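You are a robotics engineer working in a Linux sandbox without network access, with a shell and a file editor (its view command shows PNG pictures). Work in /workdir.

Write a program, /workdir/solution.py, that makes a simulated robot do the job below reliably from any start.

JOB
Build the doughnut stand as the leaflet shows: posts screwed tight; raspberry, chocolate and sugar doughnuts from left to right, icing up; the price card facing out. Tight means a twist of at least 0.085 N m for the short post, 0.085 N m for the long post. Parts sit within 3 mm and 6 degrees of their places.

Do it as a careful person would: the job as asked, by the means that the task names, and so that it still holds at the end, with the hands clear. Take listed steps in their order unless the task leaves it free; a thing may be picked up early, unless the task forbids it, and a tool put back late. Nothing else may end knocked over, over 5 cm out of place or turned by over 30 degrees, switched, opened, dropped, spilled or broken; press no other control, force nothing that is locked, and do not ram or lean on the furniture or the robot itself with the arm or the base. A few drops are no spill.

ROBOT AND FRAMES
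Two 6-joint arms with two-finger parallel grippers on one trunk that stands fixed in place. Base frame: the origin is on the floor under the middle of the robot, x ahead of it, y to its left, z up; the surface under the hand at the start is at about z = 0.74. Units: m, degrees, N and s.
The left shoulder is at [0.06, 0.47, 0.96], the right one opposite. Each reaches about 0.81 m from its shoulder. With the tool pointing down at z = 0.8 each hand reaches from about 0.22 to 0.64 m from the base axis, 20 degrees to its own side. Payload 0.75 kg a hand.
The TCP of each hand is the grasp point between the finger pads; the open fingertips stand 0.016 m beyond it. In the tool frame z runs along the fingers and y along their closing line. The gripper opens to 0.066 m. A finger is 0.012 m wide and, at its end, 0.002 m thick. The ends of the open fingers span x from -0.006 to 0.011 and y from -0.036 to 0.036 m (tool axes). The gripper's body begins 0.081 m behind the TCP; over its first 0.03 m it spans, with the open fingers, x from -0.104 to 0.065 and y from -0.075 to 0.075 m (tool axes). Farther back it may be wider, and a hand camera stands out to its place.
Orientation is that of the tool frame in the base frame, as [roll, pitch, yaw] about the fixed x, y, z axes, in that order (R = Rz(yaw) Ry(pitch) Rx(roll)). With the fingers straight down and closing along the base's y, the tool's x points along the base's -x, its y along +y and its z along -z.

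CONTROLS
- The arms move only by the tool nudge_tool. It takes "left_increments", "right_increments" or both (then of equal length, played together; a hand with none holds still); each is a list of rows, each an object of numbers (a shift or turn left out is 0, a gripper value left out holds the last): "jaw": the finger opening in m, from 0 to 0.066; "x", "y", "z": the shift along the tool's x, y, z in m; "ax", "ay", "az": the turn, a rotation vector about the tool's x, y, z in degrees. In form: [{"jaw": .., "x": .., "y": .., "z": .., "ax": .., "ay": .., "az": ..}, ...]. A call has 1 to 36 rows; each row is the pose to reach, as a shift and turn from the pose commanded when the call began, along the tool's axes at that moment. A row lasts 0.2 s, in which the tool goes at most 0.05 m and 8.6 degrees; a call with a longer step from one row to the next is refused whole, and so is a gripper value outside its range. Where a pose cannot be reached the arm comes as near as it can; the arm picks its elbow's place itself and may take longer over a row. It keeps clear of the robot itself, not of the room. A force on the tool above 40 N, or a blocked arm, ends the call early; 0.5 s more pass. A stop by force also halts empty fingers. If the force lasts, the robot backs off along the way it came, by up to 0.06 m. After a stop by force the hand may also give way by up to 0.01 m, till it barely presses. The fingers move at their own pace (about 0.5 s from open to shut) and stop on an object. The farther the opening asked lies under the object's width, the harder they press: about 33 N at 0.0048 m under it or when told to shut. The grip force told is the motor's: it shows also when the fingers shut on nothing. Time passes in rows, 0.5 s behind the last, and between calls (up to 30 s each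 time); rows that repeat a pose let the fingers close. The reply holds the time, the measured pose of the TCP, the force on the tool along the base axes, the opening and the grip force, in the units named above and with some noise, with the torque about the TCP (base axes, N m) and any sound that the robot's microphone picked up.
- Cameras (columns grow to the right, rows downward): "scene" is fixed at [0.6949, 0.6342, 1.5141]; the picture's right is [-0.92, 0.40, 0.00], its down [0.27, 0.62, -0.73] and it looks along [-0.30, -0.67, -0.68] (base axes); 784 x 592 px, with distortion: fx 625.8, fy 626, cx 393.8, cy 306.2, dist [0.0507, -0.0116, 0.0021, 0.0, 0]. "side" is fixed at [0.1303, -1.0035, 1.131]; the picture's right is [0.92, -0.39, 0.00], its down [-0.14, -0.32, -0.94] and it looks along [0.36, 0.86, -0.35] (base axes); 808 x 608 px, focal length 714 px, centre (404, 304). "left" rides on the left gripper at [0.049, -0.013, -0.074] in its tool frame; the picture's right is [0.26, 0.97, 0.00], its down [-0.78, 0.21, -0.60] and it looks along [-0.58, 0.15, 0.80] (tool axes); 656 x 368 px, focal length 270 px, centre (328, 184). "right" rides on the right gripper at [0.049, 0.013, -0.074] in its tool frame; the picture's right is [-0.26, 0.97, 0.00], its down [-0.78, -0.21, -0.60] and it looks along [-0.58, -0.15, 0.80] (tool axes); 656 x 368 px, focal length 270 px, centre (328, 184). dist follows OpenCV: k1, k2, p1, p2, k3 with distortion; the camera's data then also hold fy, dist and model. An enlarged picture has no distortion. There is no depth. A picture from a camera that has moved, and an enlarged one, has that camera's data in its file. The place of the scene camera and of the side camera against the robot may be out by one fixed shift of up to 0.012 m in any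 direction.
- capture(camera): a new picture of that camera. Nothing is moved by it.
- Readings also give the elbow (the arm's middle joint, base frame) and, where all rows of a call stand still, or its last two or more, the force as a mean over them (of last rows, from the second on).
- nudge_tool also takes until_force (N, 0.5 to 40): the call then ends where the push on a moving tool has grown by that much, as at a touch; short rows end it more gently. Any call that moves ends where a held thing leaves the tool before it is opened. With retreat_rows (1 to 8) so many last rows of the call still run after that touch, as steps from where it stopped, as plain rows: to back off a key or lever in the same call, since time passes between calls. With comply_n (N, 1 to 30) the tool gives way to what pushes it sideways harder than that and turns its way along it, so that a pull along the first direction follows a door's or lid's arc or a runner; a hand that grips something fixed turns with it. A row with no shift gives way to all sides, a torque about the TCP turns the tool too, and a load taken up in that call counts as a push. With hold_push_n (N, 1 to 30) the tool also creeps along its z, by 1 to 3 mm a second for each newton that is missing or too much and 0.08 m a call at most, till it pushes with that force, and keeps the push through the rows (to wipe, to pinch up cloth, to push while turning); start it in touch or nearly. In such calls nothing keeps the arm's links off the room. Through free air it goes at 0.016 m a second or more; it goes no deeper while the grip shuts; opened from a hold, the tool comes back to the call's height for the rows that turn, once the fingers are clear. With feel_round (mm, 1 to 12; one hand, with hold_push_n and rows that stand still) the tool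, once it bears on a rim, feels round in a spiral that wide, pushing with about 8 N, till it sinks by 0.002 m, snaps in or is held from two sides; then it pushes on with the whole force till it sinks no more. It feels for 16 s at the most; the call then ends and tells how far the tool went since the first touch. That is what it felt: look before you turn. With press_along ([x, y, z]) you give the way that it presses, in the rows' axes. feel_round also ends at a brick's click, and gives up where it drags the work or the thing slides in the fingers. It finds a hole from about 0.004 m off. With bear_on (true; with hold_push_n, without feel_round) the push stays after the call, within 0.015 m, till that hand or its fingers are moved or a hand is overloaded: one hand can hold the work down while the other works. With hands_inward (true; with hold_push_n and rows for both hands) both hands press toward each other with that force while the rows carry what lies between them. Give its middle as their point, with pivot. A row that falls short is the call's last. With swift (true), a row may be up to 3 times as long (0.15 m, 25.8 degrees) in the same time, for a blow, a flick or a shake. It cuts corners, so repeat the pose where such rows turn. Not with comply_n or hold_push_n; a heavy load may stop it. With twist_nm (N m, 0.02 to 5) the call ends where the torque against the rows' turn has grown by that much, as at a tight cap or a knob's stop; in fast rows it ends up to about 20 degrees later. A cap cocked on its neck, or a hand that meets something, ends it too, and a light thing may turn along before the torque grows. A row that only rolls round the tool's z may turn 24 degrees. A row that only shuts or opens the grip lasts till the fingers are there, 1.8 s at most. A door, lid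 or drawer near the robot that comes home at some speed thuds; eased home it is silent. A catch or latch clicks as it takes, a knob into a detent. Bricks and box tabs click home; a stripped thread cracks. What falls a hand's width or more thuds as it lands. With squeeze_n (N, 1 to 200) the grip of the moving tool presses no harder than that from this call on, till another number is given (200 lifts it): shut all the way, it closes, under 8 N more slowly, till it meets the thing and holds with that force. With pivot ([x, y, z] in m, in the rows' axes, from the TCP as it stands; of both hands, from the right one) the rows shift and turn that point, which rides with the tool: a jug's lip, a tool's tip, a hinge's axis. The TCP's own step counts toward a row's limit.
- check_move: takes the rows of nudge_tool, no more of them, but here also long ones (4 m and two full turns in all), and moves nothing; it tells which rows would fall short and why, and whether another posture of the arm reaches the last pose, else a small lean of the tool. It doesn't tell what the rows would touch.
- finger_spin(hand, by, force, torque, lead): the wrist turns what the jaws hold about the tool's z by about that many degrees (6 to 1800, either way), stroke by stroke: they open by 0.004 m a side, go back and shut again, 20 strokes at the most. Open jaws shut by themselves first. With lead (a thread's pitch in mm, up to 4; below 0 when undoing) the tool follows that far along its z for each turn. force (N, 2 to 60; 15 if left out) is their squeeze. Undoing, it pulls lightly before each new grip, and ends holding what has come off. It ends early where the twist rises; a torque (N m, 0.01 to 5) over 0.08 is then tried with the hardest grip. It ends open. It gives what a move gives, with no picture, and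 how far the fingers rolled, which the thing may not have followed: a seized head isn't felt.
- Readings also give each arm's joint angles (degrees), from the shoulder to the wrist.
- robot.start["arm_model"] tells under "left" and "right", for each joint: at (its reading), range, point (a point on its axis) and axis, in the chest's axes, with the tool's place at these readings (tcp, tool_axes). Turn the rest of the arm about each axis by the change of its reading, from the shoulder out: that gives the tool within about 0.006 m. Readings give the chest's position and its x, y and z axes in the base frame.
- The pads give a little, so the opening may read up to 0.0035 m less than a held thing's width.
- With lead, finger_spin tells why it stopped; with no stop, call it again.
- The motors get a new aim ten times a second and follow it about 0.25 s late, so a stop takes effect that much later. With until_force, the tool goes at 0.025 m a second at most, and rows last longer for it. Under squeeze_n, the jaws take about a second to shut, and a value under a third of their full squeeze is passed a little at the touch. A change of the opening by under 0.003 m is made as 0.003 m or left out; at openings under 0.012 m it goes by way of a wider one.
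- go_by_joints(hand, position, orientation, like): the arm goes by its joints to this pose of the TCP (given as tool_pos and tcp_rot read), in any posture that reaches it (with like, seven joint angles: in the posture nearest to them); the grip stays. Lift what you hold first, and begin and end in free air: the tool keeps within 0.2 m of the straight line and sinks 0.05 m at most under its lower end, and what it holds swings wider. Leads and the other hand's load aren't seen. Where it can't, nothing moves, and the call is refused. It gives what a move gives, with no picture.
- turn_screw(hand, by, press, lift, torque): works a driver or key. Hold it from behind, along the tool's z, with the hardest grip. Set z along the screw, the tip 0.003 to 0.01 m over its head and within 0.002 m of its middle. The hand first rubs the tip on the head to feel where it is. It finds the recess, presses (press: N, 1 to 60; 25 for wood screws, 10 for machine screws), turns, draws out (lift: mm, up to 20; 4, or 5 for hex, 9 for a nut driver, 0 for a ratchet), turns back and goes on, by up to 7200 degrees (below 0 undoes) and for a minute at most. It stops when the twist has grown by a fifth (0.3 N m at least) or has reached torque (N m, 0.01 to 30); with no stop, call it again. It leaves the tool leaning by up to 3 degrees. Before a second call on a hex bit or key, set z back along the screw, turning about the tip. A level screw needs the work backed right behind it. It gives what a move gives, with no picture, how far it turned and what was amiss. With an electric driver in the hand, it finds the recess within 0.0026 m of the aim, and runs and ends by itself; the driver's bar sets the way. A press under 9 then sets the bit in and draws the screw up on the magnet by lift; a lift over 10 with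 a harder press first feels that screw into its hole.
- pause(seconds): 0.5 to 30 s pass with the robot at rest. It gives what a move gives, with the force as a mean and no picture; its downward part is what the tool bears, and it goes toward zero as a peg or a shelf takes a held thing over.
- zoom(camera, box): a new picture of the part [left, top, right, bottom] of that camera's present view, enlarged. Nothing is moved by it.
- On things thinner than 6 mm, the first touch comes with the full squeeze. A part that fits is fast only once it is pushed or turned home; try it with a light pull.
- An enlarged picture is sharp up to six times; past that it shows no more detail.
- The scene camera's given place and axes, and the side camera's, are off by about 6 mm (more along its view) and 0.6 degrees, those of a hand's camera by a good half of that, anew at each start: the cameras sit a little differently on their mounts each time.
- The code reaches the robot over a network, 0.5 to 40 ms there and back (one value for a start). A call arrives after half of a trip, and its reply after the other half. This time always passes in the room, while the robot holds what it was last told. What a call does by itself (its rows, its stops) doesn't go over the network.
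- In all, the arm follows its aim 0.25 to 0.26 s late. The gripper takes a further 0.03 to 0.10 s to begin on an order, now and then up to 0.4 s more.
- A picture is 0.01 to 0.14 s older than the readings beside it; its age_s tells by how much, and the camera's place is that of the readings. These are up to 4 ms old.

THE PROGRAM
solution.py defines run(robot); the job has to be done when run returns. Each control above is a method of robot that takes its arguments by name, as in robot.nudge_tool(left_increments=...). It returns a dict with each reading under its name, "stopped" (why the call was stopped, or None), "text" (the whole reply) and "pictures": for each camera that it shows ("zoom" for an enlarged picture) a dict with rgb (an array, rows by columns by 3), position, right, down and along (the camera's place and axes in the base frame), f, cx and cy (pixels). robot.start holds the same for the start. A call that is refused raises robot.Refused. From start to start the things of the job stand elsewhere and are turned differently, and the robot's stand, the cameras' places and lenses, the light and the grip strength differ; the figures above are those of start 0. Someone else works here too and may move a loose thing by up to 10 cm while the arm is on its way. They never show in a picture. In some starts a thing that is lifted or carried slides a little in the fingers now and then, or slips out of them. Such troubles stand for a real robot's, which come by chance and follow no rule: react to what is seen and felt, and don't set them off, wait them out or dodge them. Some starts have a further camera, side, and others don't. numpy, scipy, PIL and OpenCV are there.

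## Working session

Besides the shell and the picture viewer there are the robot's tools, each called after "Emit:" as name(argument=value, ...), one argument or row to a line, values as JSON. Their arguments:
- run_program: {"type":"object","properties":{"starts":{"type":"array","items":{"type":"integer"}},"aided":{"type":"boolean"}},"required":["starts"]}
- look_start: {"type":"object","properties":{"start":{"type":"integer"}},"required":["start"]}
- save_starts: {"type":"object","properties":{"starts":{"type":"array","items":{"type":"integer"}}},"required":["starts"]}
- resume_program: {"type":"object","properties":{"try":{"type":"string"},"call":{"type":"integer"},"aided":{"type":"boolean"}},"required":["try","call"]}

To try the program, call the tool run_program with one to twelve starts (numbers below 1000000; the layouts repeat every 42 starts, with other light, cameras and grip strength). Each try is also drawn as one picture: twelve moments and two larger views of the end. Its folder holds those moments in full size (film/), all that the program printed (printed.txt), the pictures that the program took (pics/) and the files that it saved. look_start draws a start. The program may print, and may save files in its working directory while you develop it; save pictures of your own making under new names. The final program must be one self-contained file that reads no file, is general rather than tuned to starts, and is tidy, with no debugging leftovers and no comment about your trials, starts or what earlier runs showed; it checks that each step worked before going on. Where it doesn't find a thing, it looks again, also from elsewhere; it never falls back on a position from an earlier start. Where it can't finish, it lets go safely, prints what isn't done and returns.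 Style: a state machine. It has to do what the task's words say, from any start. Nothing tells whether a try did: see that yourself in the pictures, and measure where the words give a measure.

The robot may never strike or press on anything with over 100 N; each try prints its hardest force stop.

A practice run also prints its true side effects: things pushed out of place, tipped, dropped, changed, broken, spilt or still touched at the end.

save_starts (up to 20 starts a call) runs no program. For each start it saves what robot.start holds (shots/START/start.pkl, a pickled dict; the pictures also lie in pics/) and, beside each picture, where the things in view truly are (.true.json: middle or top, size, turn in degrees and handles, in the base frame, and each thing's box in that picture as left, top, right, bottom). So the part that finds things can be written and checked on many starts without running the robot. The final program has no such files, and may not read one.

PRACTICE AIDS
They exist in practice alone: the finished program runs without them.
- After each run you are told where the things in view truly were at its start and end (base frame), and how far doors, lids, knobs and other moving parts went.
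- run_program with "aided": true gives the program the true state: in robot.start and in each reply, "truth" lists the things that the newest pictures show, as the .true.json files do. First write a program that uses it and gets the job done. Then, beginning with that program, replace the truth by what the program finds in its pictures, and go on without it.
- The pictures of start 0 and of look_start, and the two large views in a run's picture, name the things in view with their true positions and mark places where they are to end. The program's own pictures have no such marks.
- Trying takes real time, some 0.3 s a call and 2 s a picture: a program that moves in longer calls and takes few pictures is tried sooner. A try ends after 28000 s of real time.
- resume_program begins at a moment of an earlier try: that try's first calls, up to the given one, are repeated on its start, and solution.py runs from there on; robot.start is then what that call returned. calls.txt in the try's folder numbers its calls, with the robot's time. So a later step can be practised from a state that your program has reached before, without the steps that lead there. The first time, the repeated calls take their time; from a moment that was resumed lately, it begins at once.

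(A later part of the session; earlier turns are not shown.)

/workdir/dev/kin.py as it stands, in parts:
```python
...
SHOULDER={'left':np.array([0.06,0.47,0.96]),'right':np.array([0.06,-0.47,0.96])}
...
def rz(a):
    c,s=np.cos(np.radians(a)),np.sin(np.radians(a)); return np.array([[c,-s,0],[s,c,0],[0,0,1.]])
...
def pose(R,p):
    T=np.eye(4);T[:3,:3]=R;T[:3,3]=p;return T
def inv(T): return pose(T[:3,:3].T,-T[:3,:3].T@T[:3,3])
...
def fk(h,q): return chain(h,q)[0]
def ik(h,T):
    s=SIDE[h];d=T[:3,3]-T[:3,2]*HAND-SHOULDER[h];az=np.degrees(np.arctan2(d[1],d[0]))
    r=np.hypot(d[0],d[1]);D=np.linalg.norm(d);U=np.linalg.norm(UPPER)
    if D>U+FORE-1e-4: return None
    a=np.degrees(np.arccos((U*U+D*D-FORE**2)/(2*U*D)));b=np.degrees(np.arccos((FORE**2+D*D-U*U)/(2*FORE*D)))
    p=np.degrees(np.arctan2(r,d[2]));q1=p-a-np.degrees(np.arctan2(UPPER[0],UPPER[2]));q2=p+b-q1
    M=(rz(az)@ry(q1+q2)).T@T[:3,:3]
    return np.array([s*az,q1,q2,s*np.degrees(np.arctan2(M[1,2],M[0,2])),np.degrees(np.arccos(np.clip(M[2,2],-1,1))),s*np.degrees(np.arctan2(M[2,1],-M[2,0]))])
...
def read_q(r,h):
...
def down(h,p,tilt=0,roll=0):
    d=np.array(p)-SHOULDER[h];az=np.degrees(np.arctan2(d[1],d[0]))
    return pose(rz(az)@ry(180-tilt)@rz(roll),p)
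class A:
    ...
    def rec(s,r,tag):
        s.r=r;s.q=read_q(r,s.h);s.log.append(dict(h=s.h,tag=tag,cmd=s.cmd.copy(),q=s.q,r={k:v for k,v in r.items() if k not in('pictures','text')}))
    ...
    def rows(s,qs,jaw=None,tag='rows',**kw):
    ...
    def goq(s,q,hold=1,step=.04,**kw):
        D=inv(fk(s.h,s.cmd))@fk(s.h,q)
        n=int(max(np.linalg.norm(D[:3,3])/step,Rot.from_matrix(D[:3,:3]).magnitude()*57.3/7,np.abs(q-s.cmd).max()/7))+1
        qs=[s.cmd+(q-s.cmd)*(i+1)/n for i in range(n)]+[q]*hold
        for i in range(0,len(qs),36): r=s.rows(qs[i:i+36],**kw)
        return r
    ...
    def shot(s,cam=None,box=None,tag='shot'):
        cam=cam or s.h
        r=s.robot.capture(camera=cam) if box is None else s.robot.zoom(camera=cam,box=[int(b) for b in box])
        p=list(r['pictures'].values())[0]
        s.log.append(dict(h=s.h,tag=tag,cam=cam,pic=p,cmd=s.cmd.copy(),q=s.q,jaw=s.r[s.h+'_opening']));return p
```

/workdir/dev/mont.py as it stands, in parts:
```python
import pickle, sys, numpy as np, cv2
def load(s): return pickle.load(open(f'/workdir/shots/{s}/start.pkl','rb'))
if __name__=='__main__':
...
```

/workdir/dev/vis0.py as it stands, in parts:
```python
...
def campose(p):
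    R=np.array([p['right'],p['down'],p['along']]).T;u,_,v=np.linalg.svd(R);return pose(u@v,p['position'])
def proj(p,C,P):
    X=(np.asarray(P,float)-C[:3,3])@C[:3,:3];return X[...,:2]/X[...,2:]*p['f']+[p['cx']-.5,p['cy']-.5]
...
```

```bash
cd /workdir && cat > dev/e2.py <<'EOF'
import pickle
OFF=np.array([0.79,-0.27-.19*5,1.03,-1.35,-1.57+.2,2.36])
def run(robot):
    log=[]
    L,R=A(robot,'left',log),A(robot,'right',log)
    R.go(down('right',[0.25,-0.75,1.05]))
    side=robot.start['pictures']['side'];sp=np.array(side['position']);print(sp)
    P=np.array([0.4,0.1,0.93]);v=sp-(P+[0,0,.07]);v/=np.linalg.norm(v)
    z=np.array([0,0,-1.]);z=z-v*(z@v);z/=np.linalg.norm(z)
    def box(cam,P,w):
        X=np.array([cam['right'],cam['down'],cam['along']])@(P-np.array(cam['position']));u=X[:2]/X[2]*cam['f']+[cam['cx'],cam['cy']];w=w/X[2]*cam['f']
        return [u[0]-w*1.33,u[1]-w,u[0]+w*1.33,u[1]+w]
    for name,x in(('yz',-v),('xz',np.cross(v,z))):
        T=pose(np.array([x,np.cross(z,x),z]).T,P)
        for jaw in(0.066,0.0):
            L.go(T,jaw=jaw,hold=4);L.shot('side',box(side,P-z*.075,.11),tag='shape');L.shot(tag='fingers')
    q=ik('left',down('left',[0.40,0.1,0.9]));L.goq(q,jaw=0.02)
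    for i in range(6):L.rec(robot.pause(seconds=.5),'still')
    for d in list(np.arange(0,3,.15))+list(np.arange(3,0,-.15)):
        L.goq(q+d*np.array([1,1,-1,1,1,1]),hold=0,tag='ramp')
    a=np.radians(-59);ex=np.array([np.cos(a),np.sin(a),0]);ey=np.array([-ex[1],ex[0],0]);S=np.array([.428,.075,.766])-ex*.085+ey*.022
    def go(P,**kw):
        q=ik('left',down('left',P,0,90))-OFF
        return L.goq(q-np.array([0,1.2,.5,0,0,0]),**kw)
    go(S+[0,0,.06],jaw=.03,hold=2);L.shot();go(S+[0,0,.022],hold=2,step=.01);L.shot();print(L.r['left_tool_pos'],S)
    go(S+[0,0,.022],jaw=0,hold=4);print(L.r['left_opening'],L.r['left_grip_force'])
    d=SHOULDER['left']-S;d[2]=0;d/=np.linalg.norm(d);d=rz(50)@d
    for k in range(1,16):
        r=go(S+[0,0,.022]+d*.008*k,hold=0,step=.004,tag='drag');print(k,r['left_tool_pos'],r['left_force'],r['left_opening'],(L.q-L.cmd).round(2),r.get('sound'))
    L.shot();L.shot('scene');go(S+[0,0,.022]+d*.10,jaw=.03,hold=3);go(S+[0,0,.12]+d*.10)
    pickle.dump(log,open('log.pkl','wb'))
EOF
cat dev/kin.py dev/e2.py > solution.py
```

```text
(no output)
```

Emit:
run_program(
  starts=[5],
  aided=true,
)

```text
start 5: the program ran to its end; ended at 84 s after 86 calls; force stops 0; side effects: none; picture: runs/006_start5/film.png
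truly, at the start (base frame, m): marble stand base middle [0.427, 0.074, 0.762], turned -59.0 degrees; price card middle [0.357, 0.316, 0.775], turned -105.0 degrees; slate disc middle [0.513, 0.502, 0.744], turned 26.0 degrees; mini raspberry doughnut middle [0.472, -0.222, 0.756], turned 90.0 degrees; mini raspberry doughnut middle [0.706, -0.252, 0.752], turned -166.0 degrees; mini raspberry doughnut middle [0.399, -0.4, 0.75], turned -65.0 degrees; slate disc middle [0.411, 0.495, 0.744], turned -145.0 degrees; mini chocolate doughnut middle [0.387, -0.223, 0.756], turned -69.0 degrees; mini chocolate doughnut middle [0.557, -0.137, 0.756], turned -2.0 degrees; mini chocolate doughnut middle [0.557, -0.307, 0.756], turned 65.0 degrees; mini chocolate doughnut middle [0.472, -0.137, 0.756], turned 132.0 degrees; slate disc middle [0.615, 0.152, 0.744], turned 87.0 degrees; mini sugar doughnut middle [0.472, -0.307, 0.756], turned -161.0 degrees; mini sugar doughnut middle [0.688, -0.355, 0.754], turned -101.0 degrees; mini sugar doughnut middle [0.557, -0.222, 0.756], turned -27.0 degrees; short post middle [0.606, 0.375, 0.79], turned -91.0 degrees
truly, at the end (base frame, m): marble stand base middle [0.37, 0.081, 0.762], turned -38.0 degrees; price card middle [0.357, 0.316, 0.775], turned -105.0 degrees; slate disc middle [0.513, 0.502, 0.744], turned 26.0 degrees; mini raspberry doughnut middle [0.472, -0.222, 0.756], turned 90.0 degrees; mini raspberry doughnut middle [0.706, -0.252, 0.752], turned -166.0 degrees; mini raspberry doughnut middle [0.399, -0.4, 0.75], turned -65.0 degrees; slate disc middle [0.411, 0.495, 0.744], turned -145.0 degrees; mini chocolate doughnut middle [0.387, -0.223, 0.756], turned -69.0 degrees; mini chocolate doughnut middle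 [0.557, -0.137, 0.756], turned -2.0 degrees; mini chocolate doughnut middle [0.557, -0.307, 0.756], turned 65.0 degrees; mini chocolate doughnut middle [0.472, -0.137, 0.756], turned 132.0 degrees; slate disc middle [0.615, 0.152, 0.744], turned 87.0 degrees; mini sugar doughnut middle [0.472, -0.307, 0.756], turned -161.0 degrees; mini sugar doughnut middle [0.688, -0.355, 0.754], turned -101.0 degrees; mini sugar doughnut middle [0.557, -0.222, 0.756], turned -27.0 degrees; short post middle [0.606, 0.375, 0.79], turned -91.0 degrees
[ 0.2674 -1.2245  1.1792]
[0.4062, 0.1571, 0.791] [0.40307944 0.15919006 0.766     ]
0.0053 33.4
1 [0.4025, 0.1605, 0.7897] [3.1, -0.5, 6.9] 0.0053 [-0.47  0.76 -0.39 -0.09  0.54 -0.07] None
2 [0.4022, 0.1608, 0.7896] [9.5, -2.9, 4.0] 0.0053 [-1.11  0.95 -0.74 -0.52 -0.25  0.23] None
3 [0.402, 0.161, 0.7896] [15.1, -7.3, 0.6] 0.0053 [-1.91  1.22 -1.24 -0.52 -0.8   0.12] None
4 [0.3963, 0.1614, 0.7893] [16.6, -7.2, 0.4] 0.0057 [-2.2   1.16 -1.04 -0.8  -1.23  0.17] None
5 [0.3904, 0.1615, 0.7891] [17.3, -5.6, -0.3] 0.0053 [-2.57  1.37 -1.4  -0.75 -0.77  0.03] None
6 [0.3817, 0.1616, 0.7886] [15.8, -5.1, 1.2] 0.0053 [-2.74  1.23 -0.99 -0.55 -0.94 -0.04] None
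7 [0.3743, 0.1613, 0.7879] [15.3, -4.8, -0.1] 0.0053 [-2.71  1.22 -0.82 -1.1  -1.07  0.28] None
8 [0.3668, 0.1604, 0.7876] [16.2, -3.6, 1.0] 0.0053 [-2.92  1.43 -1.12 -0.91 -0.56  0.06] None
9 [0.3592, 0.1595, 0.787] [14.8, -2.8, -0.3] 0.0053 [-3.07  1.29 -0.77 -0.78 -0.99 -0.05] None
10 [0.3513, 0.1583, 0.7867] [15.5, -4.4, 0.0] 0.0053 [-2.94  1.52 -1.11 -1.22 -0.4   0.22] None
11 [0.3426, 0.1568, 0.7861] [16.0, -5.2, 0.2] 0.0053 [-2.98  1.65 -1.15 -1.01 -0.23  0.  ] None
12 [0.332, 0.1544, 0.7853] [11.9, -3.9, -0.1] 0.0053 [-2.69  1.53 -0.7  -0.89 -0.69 -0.16] None
13 [0.3229, 0.1517, 0.7853] [11.8, -4.1, -0.2] 0.0053 [-2.39  1.63 -0.89 -1.13 -0.38 -0.13] None
14 [0.3143, 0.1499, 0.7856] [10.9, -3.6, 0.2] 0.0053 [-2.4   1.46 -0.62 -0.89 -0.69  0.08] None
15 [0.3089, 0.1488, 0.7853] [13.4, -4.6, -0.9] 0.0053 [-2.64  1.64 -0.91 -1.12 -0.57  0.05] None
```

```bash
cd /workdir && cat > dev/an5.py <<'EOF'
import pickle,sys
sys.path.insert(0,'dev')
from vis0 import *
np.set_printoptions(precision=2,suppress=True,linewidth=200)
log=pickle.load(open('runs/006_start5/log.pkl','rb'))
print(np.std([l['q'] for l in log if l['tag']=='still'],0))
for l in [l for l in log if l['tag']=='ramp'][::1]:print(l['q']-l['cmd'],end='  |' )
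OFF=np.array([0.79,-0.27-.19*5,1.03,-1.35,-1.57+.2,2.36]);ims=[]
for i,l in enumerate([l for l in log if l['tag']=='shape']):
    T=fk('left',l['q']+OFF);p=l['pic'];a=np.arange(-.12,.12,1/3000);z=np.arange(-.17,.04,1/3000)
    X=np.zeros((len(z),len(a),3));X[...,2]=z[:,None];X[...,1 if i<2 else 0]=a[None]
    u=proj(p,inv(T)@campose(p),X).astype(np.float32);im=cv2.remap(p['rgb'],u[...,0],u[...,1],cv2.INTER_CUBIC)
    im=(255*(im/255.)**.6).astype(np.uint8)
    for k in range(-12,13,2):cv2.line(im,(360+k*30,0),(360+k*30,630),(255,0,0) if k==0 else(255,255,0),1) if k%4==0 else 0
    for k in range(-16,4,4):cv2.line(im,(0,510+k*30),(720,510+k*30),(255,0,0) if k==0 else(255,255,0),1)
    ims.append(im)
cv2.imwrite('out/a.png',np.vstack([np.hstack(ims[:2]),np.hstack(ims[2:])])[:,:,::-1])
f=[l['pic']['rgb'] for l in log if l['tag']=='fingers']
cv2.imwrite('out/b.png',np.hstack(f[2:])[:,:,::-1])
EOF
python3 dev/an5.py
```

```text
[0.03 0.06 0.11 0.03 0.06 0.02]
[-0.22  0.56  0.85  0.01  0.04 -0.35]  |[-0.38  0.42  0.99 -0.15 -0.07 -0.4 ]  |[-0.37  0.6   0.8   0.03  0.18 -0.42]  |[-0.29  0.49  0.91 -0.27  0.09 -0.28]  |[-0.26  0.51  0.87 -0.42  0.01 -0.24]  |[-0.23  0.48  1.06 -0.29  0.02 -0.24]  |[-0.35  0.34  1.23 -0.19 -0.2  -0.35]  |[-0.22  0.65  0.91 -0.24  0.13 -0.27]  |[-0.29  0.52  1.04 -0.31  0.05 -0.29]  |[-0.34  0.53  1.06 -0.21 -0.04 -0.38]  |[-0.37  0.4   1.19 -0.23 -0.25 -0.38]  |[-0.28  0.3   1.33 -0.26 -0.37 -0.38]  |[-0.41  0.62  0.78 -0.16  0.22 -0.49]  |[-0.32  0.51  0.92 -0.18 -0.01 -0.43]  |[-0.43  0.37  1.04 -0.11 -0.27 -0.49]  |[-0.43  0.46  1.04 -0.17 -0.05 -0.47]  |[-0.28  0.34  1.18 -0.34 -0.23 -0.37]  |[-0.27  0.71  0.74 -0.24  0.17 -0.36]  |[-0.27  0.5   0.94 -0.31 -0.2  -0.34]  |[-0.25  0.57  0.89 -0.29  0.09 -0.32]  |[-0.4   0.43  1.02 -0.17 -0.07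 -0.45]  |[-0.25  0.58  0.86  0.02  0.06 -0.31]  |[-0.09  0.72  0.7   0.09 -0.04 -0.15]  |[ 0.04  0.87  0.53  0.2  -0.09 -0.01]  |[0.2  1.02 0.36 0.31 0.1  0.15]  |[ 0.35  1.19  0.26 -0.12  0.02  0.26]  |[0.36 1.37 0.03 0.06 0.29 0.4 ]  |[ 0.26  1.48 -0.06  0.1   0.37  0.28]  |[ 0.26  1.7   0.25  0.28 -0.09  0.14]  |[ 0.21  1.78  0.47  0.03 -0.24  0.09]  |[ 0.24  1.96  0.39  0.16 -0.13  0.12]  |[0.23 2.07 0.28 0.3  0.05 0.15]  |[ 0.24  1.84  0.51  0.2  -0.38  0.2 ]  |[ 0.31  1.98  0.38  0.27 -0.14  0.28]  |[0.42 2.13 0.21 0.01 0.12 0.35]  |[0.31 2.26 0.02 0.18 0.42 0.37]  |[ 0.47  2.13 -0.01  0.06  0.26  0.56]  |[ 0.39  2.17 -0.2   0.14  0.37  0.5 ]  |[ 0.4   1.91  0.34  0.09 -0.2   0.51]  |[ 0.31  2.01  0.18  0.22 -0.    0.44]  |
```

View /workdir/out/a.png

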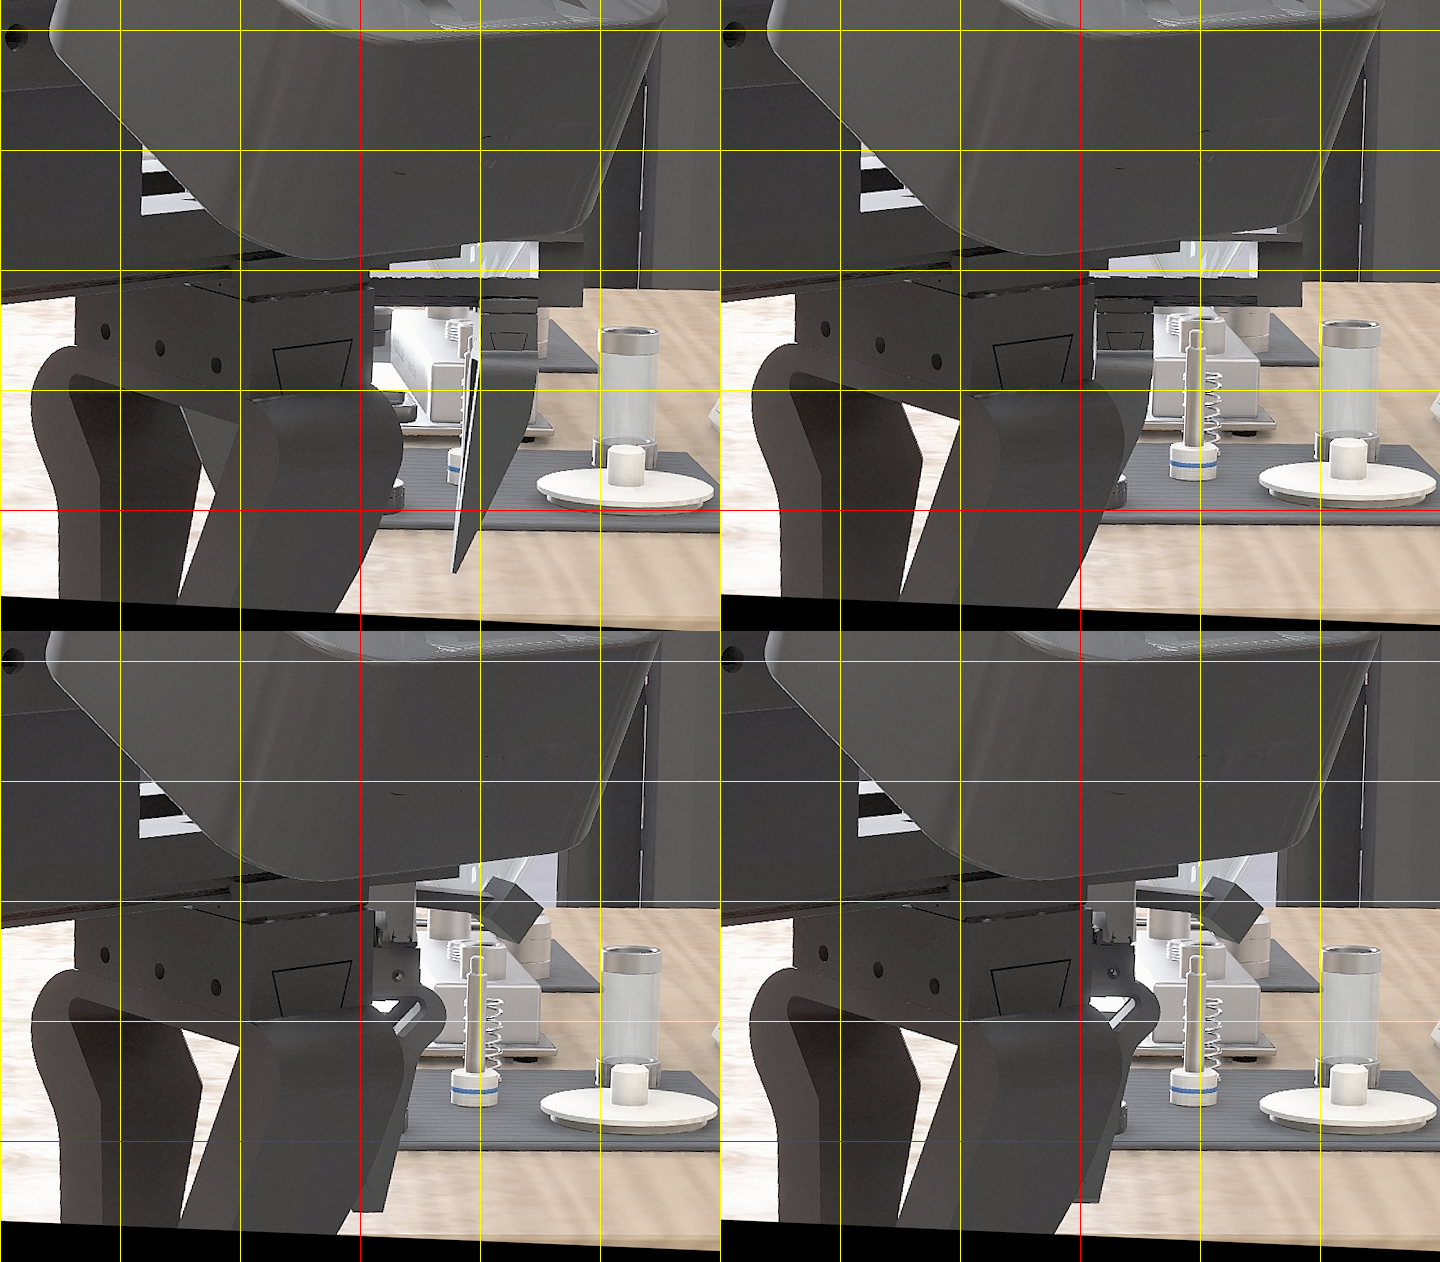

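View /workdir/out/b.png

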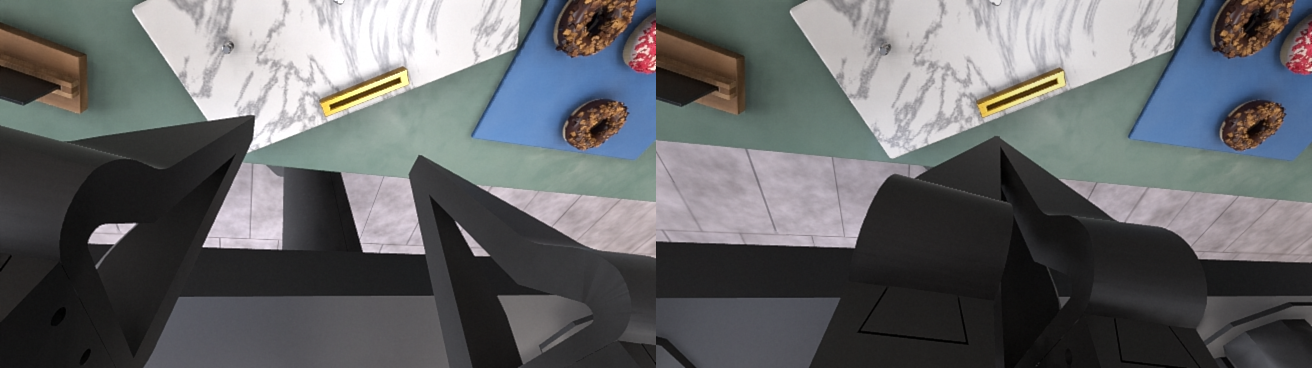

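```bash
cd /workdir && cat > dev/e3.py <<'EOF'
import pickle
OFF=np.array([0.79,-0.27-.19*5,1.03,-1.35,-1.57+.2,2.36])
def run(robot):
    log=[]
    L,R=A(robot,'left',log),A(robot,'right',log)
    R.go(down('right',[0.55,-0.45,1.15],40))
    side=robot.start['pictures']['side'];sp=np.array(side['position'])
    P=np.array([0.36,0.1,0.88]);v=sp-(P+[0,0,.07]);v/=np.linalg.norm(v)
    z=np.array([0,0,-1.]);z=z-v*(z@v);z/=np.linalg.norm(z)
    def box(cam,P,w):
        X=np.array([cam['right'],cam['down'],cam['along']])@(P-np.array(cam['position']));u=X[:2]/X[2]*cam['f']+[cam['cx'],cam['cy']];w=w/X[2]*cam['f']
        return [u[0]-w*1.33,u[1]-w,u[0]+w*1.33,u[1]+w]
    for name,x in(('yz',v),('xz',np.cross(v,z))):
        T=pose(np.array([x,np.cross(z,x),z]).T,P)
        for jaw in(0.066,0.0):
            L.go(T,jaw=jaw,hold=4);L.shot('side',box(side,P-z*.075,.11),tag='shape')
    R.go(down('right',[0.35,-0.45,1.0],0))
    q=ik('left',down('left',[0.40,0.1,0.9]));L.goq(q,jaw=0.02)
    for i in range(8):L.rec(robot.pause(seconds=.5),'still')
    for i in range(8):L.rows([q],tag='still2')
    for j in range(6):
        for d in list(np.arange(0,2.4,.2))+list(np.arange(2.4,-.1,-.2)):
            L.rows([q+d*np.eye(6)[j]],tag='ramp%d'%j)
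    for d in np.arange(0,.03,.002):
        L.rows([ik('left',down('left',[0.40,0.1,0.9-d]))],tag='desc')
    pickle.dump(log,open('log.pkl','wb'))
EOF
cat dev/kin.py dev/e3.py > solution.py
```

```text
(no output)
```

Emit:
run_program(
  starts=[5],
)

```text
start 5: the program ran to its end; ended at 162 s after 195 calls; force stops 0; side effects: none; picture: runs/007_start5/film.png
truly, at the start (base frame, m): marble stand base middle [0.427, 0.074, 0.762], turned -59.0 degrees; price card middle [0.357, 0.316, 0.775], turned -105.0 degrees; slate disc middle [0.513, 0.502, 0.744], turned 26.0 degrees; mini raspberry doughnut middle [0.472, -0.222, 0.756], turned 90.0 degrees; mini raspberry doughnut middle [0.706, -0.252, 0.752], turned -166.0 degrees; mini raspberry doughnut middle [0.399, -0.4, 0.75], turned -65.0 degrees; slate disc middle [0.411, 0.495, 0.744], turned -145.0 degrees; mini chocolate doughnut middle [0.387, -0.223, 0.756], turned -69.0 degrees; mini chocolate doughnut middle [0.557, -0.137, 0.756], turned -2.0 degrees; mini chocolate doughnut middle [0.557, -0.307, 0.756], turned 65.0 degrees; mini chocolate doughnut middle [0.472, -0.137, 0.756], turned 132.0 degrees; slate disc middle [0.615, 0.152, 0.744], turned 87.0 degrees; mini sugar doughnut middle [0.472, -0.307, 0.756], turned -161.0 degrees; mini sugar doughnut middle [0.688, -0.355, 0.754], turned -101.0 degrees; mini sugar doughnut middle [0.557, -0.222, 0.756], turned -27.0 degrees; short post middle [0.606, 0.375, 0.79], turned -91.0 degrees
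truly, at the end (base frame, m): marble stand base middle [0.427, 0.074, 0.762], turned -59.0 degrees; price card middle [0.357, 0.316, 0.775], turned -105.0 degrees; slate disc middle [0.513, 0.502, 0.744], turned 26.0 degrees; mini raspberry doughnut middle [0.472, -0.222, 0.756], turned 90.0 degrees; mini raspberry doughnut middle [0.706, -0.252, 0.752], turned -166.0 degrees; mini raspberry doughnut middle [0.399, -0.4, 0.75], turned -65.0 degrees; slate disc middle [0.411, 0.495, 0.744], turned -145.0 degrees; mini chocolate doughnut middle [0.387, -0.223, 0.756], turned -69.0 degrees; mini chocolate doughnut middle [0.557, -0.137, 0.756], turned -2.0 degrees; mini chocolate doughnut middle [0.557, -0.307, 0.756], turned 65.0 degrees; mini chocolate doughnut middle [0.472, -0.137, 0.756], turned 132.0 degrees; slate disc middle [0.615, 0.152, 0.744], turned 87.0 degrees; mini sugar doughnut middle [0.472, -0.307, 0.756], turned -161.0 degrees; mini sugar doughnut middle [0.688, -0.355, 0.754], turned -101.0 degrees; mini sugar doughnut middle [0.557, -0.222, 0.756], turned -27.0 degrees; short post middle [0.606, 0.375, 0.79], turned -91.0 degrees
```

```bash
cd /workdir && sed -i 's/006_start5/007_start5/; /^print(np.std/d; /^for l in \[l for l in log if l\[.tag.\]==.ramp/d; /^f=\[/d; /out\/b.png/d' dev/an5.py && cat >> dev/an5.py <<'EOF'
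for l in log:
    if l['tag'] in('still','still2','desc'):print(l['tag'],l['q']-l['cmd'],(np.array(l['r']['left_tool_pos'])-fk('left',l['cmd'])[:3,3])*1000)
for j in range(6):
    e=np.array([l['q']-l['cmd'] for l in log if l['tag']=='ramp%d'%j]);print(j,e[:,j],'others std',e.std(0))
EOF
python3 dev/an5.py
```

```text
still [ 0.23  0.58  0.77  0.01  0.1  -0.28] [-4.8  2.2 -8.9]
still [ 0.23  0.58  0.77  0.    0.09 -0.28] [-4.7  2.2 -8.9]
still [ 0.23  0.58  0.74  0.    0.09 -0.28] [-4.6  2.1 -8.8]
still [ 0.2   0.59  0.74 -0.04  0.06 -0.29] [-4.2  2.3 -8.9]
still [ 0.19  0.6   0.72 -0.05  0.07 -0.29] [-4.1  2.3 -8.9]
still [ 0.19  0.6   0.71 -0.04  0.05 -0.24] [-4.   2.2 -8.9]
still [ 0.18  0.61  0.71 -0.05  0.04 -0.24] [-3.9  2.2 -8.9]
still [ 0.18  0.61  0.71 -0.05  0.02 -0.24] [-3.8  2.2 -9. ]
still2 [ 0.18  0.61  0.71 -0.05  0.02 -0.24] [-3.8  2.2 -9. ]
still2 [ 0.18  0.61  0.71 -0.06  0.01 -0.24] [-3.7  2.2 -9. ]
still2 [ 0.11  0.66  0.64  0.07  0.04 -0.29] [-3.7  2.1 -9. ]
still2 [ 0.11  0.66  0.67  0.07  0.03 -0.29] [-3.8  2.2 -9.2]
still2 [ 0.11  0.67  0.65  0.07  0.05 -0.29] [-3.8  2.2 -9.2]
still2 [ 0.11  0.67  0.65  0.06  0.04 -0.3 ] [-3.7  2.2 -9.2]
still2 [ 0.11  0.68  0.66  0.06  0.03 -0.3 ] [-3.7  2.2 -9.3]
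still2 [ 0.1   0.68  0.65  0.06  0.02 -0.3 ] [-3.6  2.2 -9.3]
desc [ 0.01  1.19  0.4  -0.04  0.24  0.62] [ -2.8   3.1 -12.5]
desc [ 0.01  1.09  0.16 -0.05  0.41  0.62] [ -2.2   2.6 -10.4]
desc [ 0.01  0.96 -0.03 -0.1   0.35  0.43] [-1.3  1.8 -8.4]
desc [ 0.01  0.85 -0.19 -0.1   0.44  0.43] [-0.9  1.3 -6.6]
desc [ 0.08  0.76 -0.29 -0.25  0.4   0.48] [-0.3  0.9 -5.3]
desc [ 0.02  0.79 -0.54 -0.09  0.6   0.43] [-0.2  0.4 -4.1]
desc [ 0.02  0.67 -0.31 -0.09  0.47  0.43] [-0.6  0.8 -4.3]
desc [ 0.02  0.73 -0.31 -0.08  0.44  0.43] [-0.6  0.7 -4.8]
desc [-0.    0.8  -0.51 -0.03  0.6   0.41] [-0.4  0.5 -4.4]
desc [ 0.    0.69 -0.21 -0.05  0.43  0.37] [-0.9  1.1 -5. ]
desc [-0.01  0.68 -0.25 -0.07  0.32  0.36] [-0.3  0.8 -4.8]
desc [ 0.08  0.63 -0.24 -0.2   0.43  0.43] [-0.8  1.  -4.3]
desc [ 0.01  0.69 -0.34 -0.07  0.49  0.33] [-0.6  0.8 -4.3]
desc [ 0.01  0.58 -0.2  -0.06  0.45  0.33] [-0.9  1.1 -4.1]
desc [ 0.08  0.67 -0.34 -0.17  0.52  0.38] [-0.8  0.8 -4.1]
0 [ 0.1  -0.1  -0.29 -0.29 -0.36 -0.52 -0.22 -0.32 -0.27 -0.3  -0.33 -0.27 -0.46  0.04  0.26  0.26  0.36  0.42  0.26  0.33  0.42  0.45  0.22  0.41  0.37] others std [0.33 0.08 0.1  0.1  0.19 0.12]
1 [0.85 0.64 0.69 0.55 0.43 0.46 0.56 0.57 0.37 0.43 0.66 0.47 0.56 0.76 0.96 1.17 1.38 1.57 1.76 1.95 2.13 2.15 1.89 2.09 2.28] others std [0.07 0.66 0.06 0.07 0.17 0.05]
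2 [ 0.33  0.12  0.04  0.32  0.11 -0.05  0.15 -0.03  0.04  0.27  0.1   0.37  0.19  0.37  0.56  0.74  0.53  0.55  0.7   0.76  0.93  0.43  0.47  0.63  0.47] others std [0.02 0.15 0.27 0.08 0.23 0.03]
3 [-0.03 -0.23 -0.34 -0.29 -0.24 -0.33 -0.08 -0.2   0.02 -0.18  0.04 -0.17  0.05  0.25  0.15  0.35  0.13  0.33  0.02  0.22  0.14  0.31  0.05  0.24  0.44] others std [0.02 0.09 0.06 0.23 0.18 0.06]
4 [ 0.15 -0.12 -0.32 -0.17 -0.36  0.1  -0.1  -0.32  0.23 -0.08 -0.15 -0.19 -0.26 -0.06  0.22  0.31  0.51  0.63  0.1   0.3   0.17  0.1   0.31  0.18  0.46] others std [0.01 0.02 0.03 0.1  0.27 0.02]
5 [-0.05 -0.25 -0.41 -0.41 -0.6  -0.14 -0.29 -0.49 -0.49 -0.59 -0.75 -0.3  -0.5  -0.37 -0.16  0.04  0.15  0.35  0.5   0.56  0.61  0.66  0.21  0.41  0.62] others std [0.03 0.07 0.05 0.07 0.12 0.44]
```

View /workdir/out/a.png

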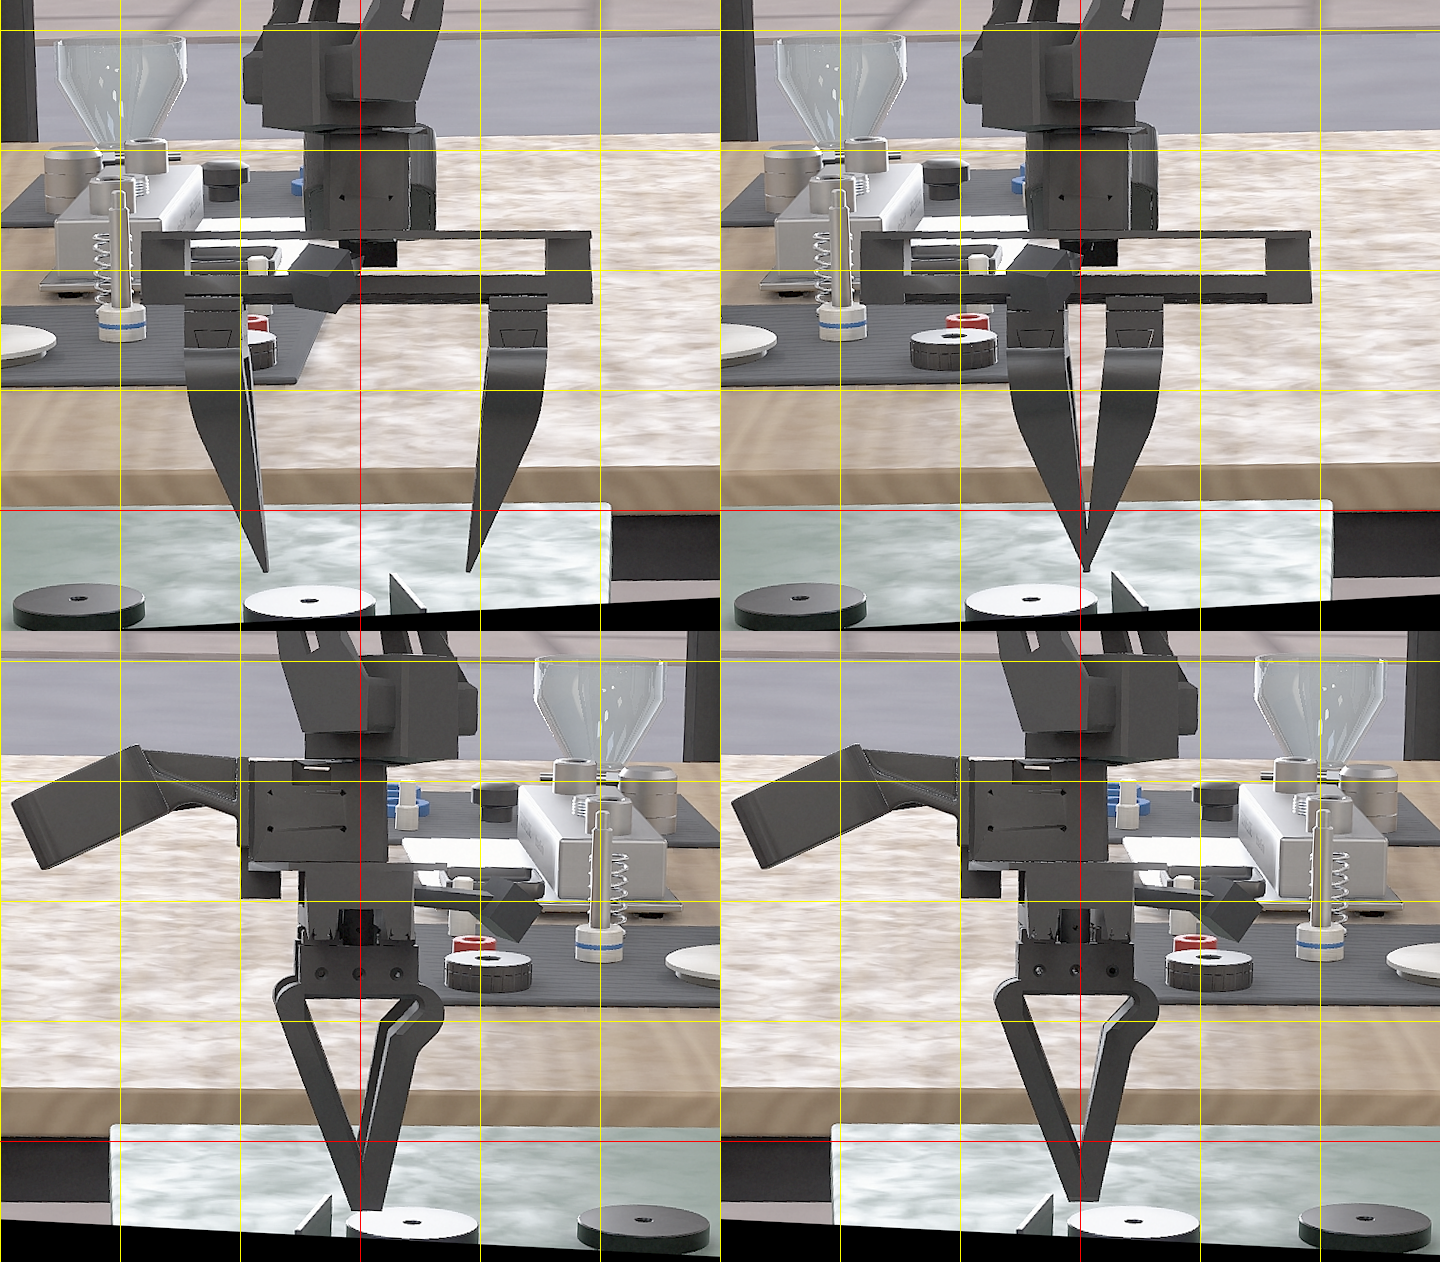

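```bash
cd /workdir
cat > dev/an6.py <<'EOF'
import pickle,sys
sys.path.insert(0,'dev')
from vis0 import *
np.set_printoptions(precision=4,suppress=True,linewidth=200)
Ms={'left':[],'right':[]};ims={'left':[],'right':[]}
for s in range(32):
    st=pickle.load(open(f'shots/{s}/start.pkl','rb'))
    for h in Ms:
        Ms[h].append(inv(fk(h,read_q(st,h)))@campose(st['pictures'][h]));ims[h].append(st['pictures'][h]['rgb'])
for h in Ms:
    print(np.mean(Ms[h],0)[:3],np.std(Ms[h],0)[:3].max(0))
t=[]
for s in (0,5,1,2,3,4):
    row=[]
    for h in Ms:
        im=cv2.resize(ims[h][s][70:200,200:460],None,fx=3,fy=3,interpolation=cv2.INTER_CUBIC);M=np.mean(Ms[h],0)
        for y in(-.033,.033):
            for x in(-.004,.007):
                u=(proj(st['pictures'][h],M,[x,y,.016])+.5-[200,70])*3;cv2.circle(im,(int(u[0]),int(u[1])),3,(255,0,0),-1)
        cv2.putText(im,str(s),(5,25),0,1,(255,255,0),2);row.append(im)
    t.append(np.hstack(row))
cv2.imwrite('out/a.png',np.vstack(t[:3])[:,:,::-1])
EOF
python3 dev/an6.py
```

```text
[[ 0.2564 -0.7754 -0.577   0.0486]
 [ 0.9666  0.206   0.1527 -0.0127]
 [ 0.0004 -0.5969  0.8023 -0.074 ]] [0.001  0.001  0.0011 0.0009]
[[-0.2562 -0.7754 -0.5771  0.0486]
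 [ 0.9666 -0.2056 -0.153   0.0128]
 [-0.     -0.5971  0.8022 -0.0739]] [0.001  0.0009 0.001  0.0004]
```

View /workdir/out/a.png

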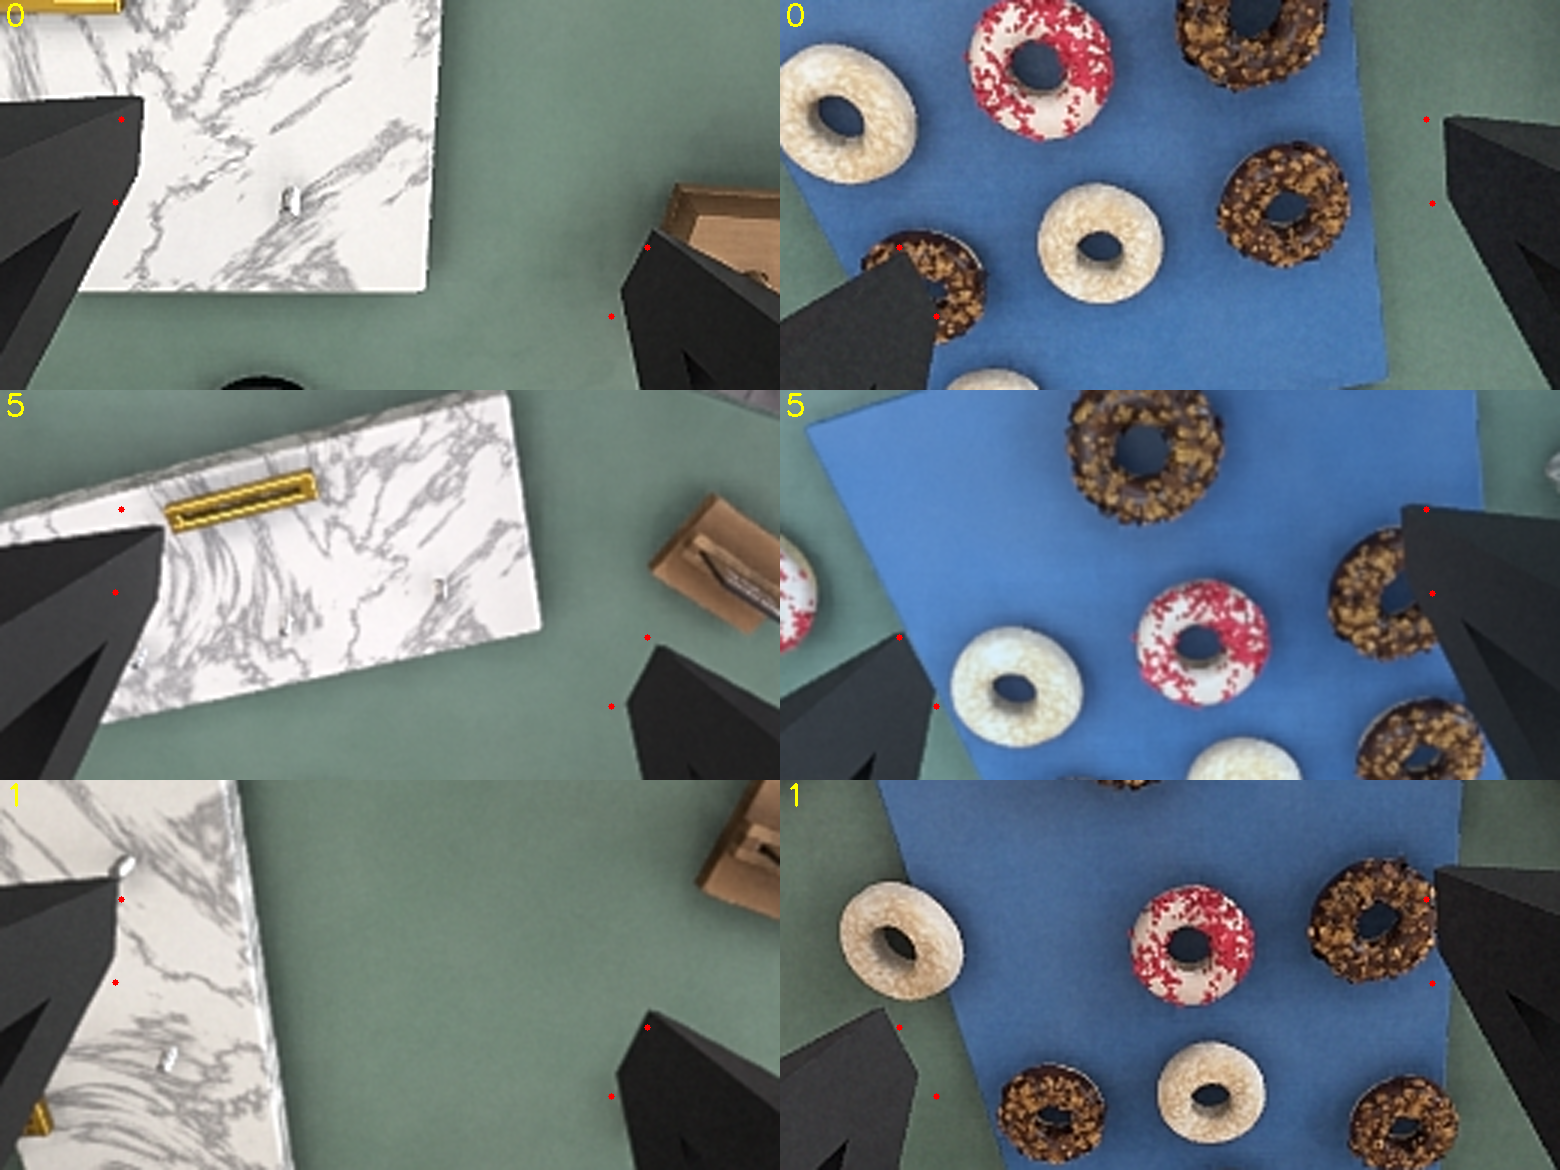

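```bash
cd /workdir && cat > dev/an7.py <<'EOF'
import pickle,sys
sys.path.insert(0,'dev')
from vis0 import *
np.set_printoptions(precision=2,suppress=True,linewidth=200)
T=pickle.load(open('dev/truth.pkl','rb'))
rows={}
for s in range(32):
    st=pickle.load(open(f'shots/{s}/start.pkl','rb'))
    for c in('scene','left','right'):
        im=cv2.GaussianBlur(st['pictures'][c]['rgb'].astype(np.float32),(0,0),1)+4
        a=np.log(im[...,0]/im[...,1]);b=np.log(im[...,2]/im[...,1]);l=im[...,1]
        g=(a<-.1)&(b<0.03)&(b>-.4)&(l>50);w=(l>np.percentile(l,97))&(np.abs(a)<.2)&(np.abs(b)<.2);bl=(b>.25)&(a<-.2)
        rows.setdefault(c+' table',[]).append([np.median(a[g]),np.median(b[g]),np.median(l[g]),*np.percentile(a[g],[2,98]),*np.percentile(b[g],[2,98])])
        if w.sum()>500:rows.setdefault(c+' white',[]).append([np.median(a[w]),np.median(b[w]),np.median(l[w])])
        if bl.sum()>500:rows.setdefault(c+' blue',[]).append([np.median(a[bl]),np.median(b[bl]),np.median(l[bl])])
for k,v in rows.items():print(k,np.min(v,0),np.median(v,0),np.max(v,0))
ims=[]
for s in (1,4,12,13,18,23):
    st=pickle.load(open(f'shots/{s}/start.pkl','rb'));p=st['pictures']['scene']
    X=np.stack(np.broadcast_arrays(np.arange(1.0,0.1,-.002)[:,None],np.arange(.75,-.75,-.002)[None],.74),-1);u=proj(p,campose(p),X).astype(np.float32)
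    im=cv2.remap(p['rgb'],u[...,0],u[...,1],cv2.INTER_LINEAR)
    for y in(.47,-.47):
        for r in(.58,.72):cv2.circle(im,(int((.75-y)*500),int(.94*500)),int(r*500),(255,255,0),1)
    cv2.putText(im,str(s),(5,25),0,1,(255,255,0),2);ims.append(im)
cv2.imwrite('out/a.png',np.vstack([np.hstack(ims[i:i+2]) for i in(0,2,4)])[:,:,::-1])
EOF
python3 dev/an7.py
```

```text
numpy/_core/fromnumeric.py:3860: RuntimeWarning: Mean of empty slice.
  return _methods._mean(a, axis=axis, dtype=dtype,
numpy/_core/_methods.py:144: RuntimeWarning: invalid value encountered in divide
  ret = ret.dtype.type(ret / rcount)
Traceback (most recent call last):
  File "/workdir/dev/an7.py", line 13, in <module>
    rows.setdefault(c+' table',[]).append([np.median(a[g]),np.median(b[g]),np.median(l[g]),*np.percentile(a[g],[2,98]),*np.percentile(b[g],[2,98])])
                                                                                            ~~~~~~~~~~~~~^^^^^^^^^^^^^
IndexError: index -1 is out of bounds for axis 0 with size 0
```

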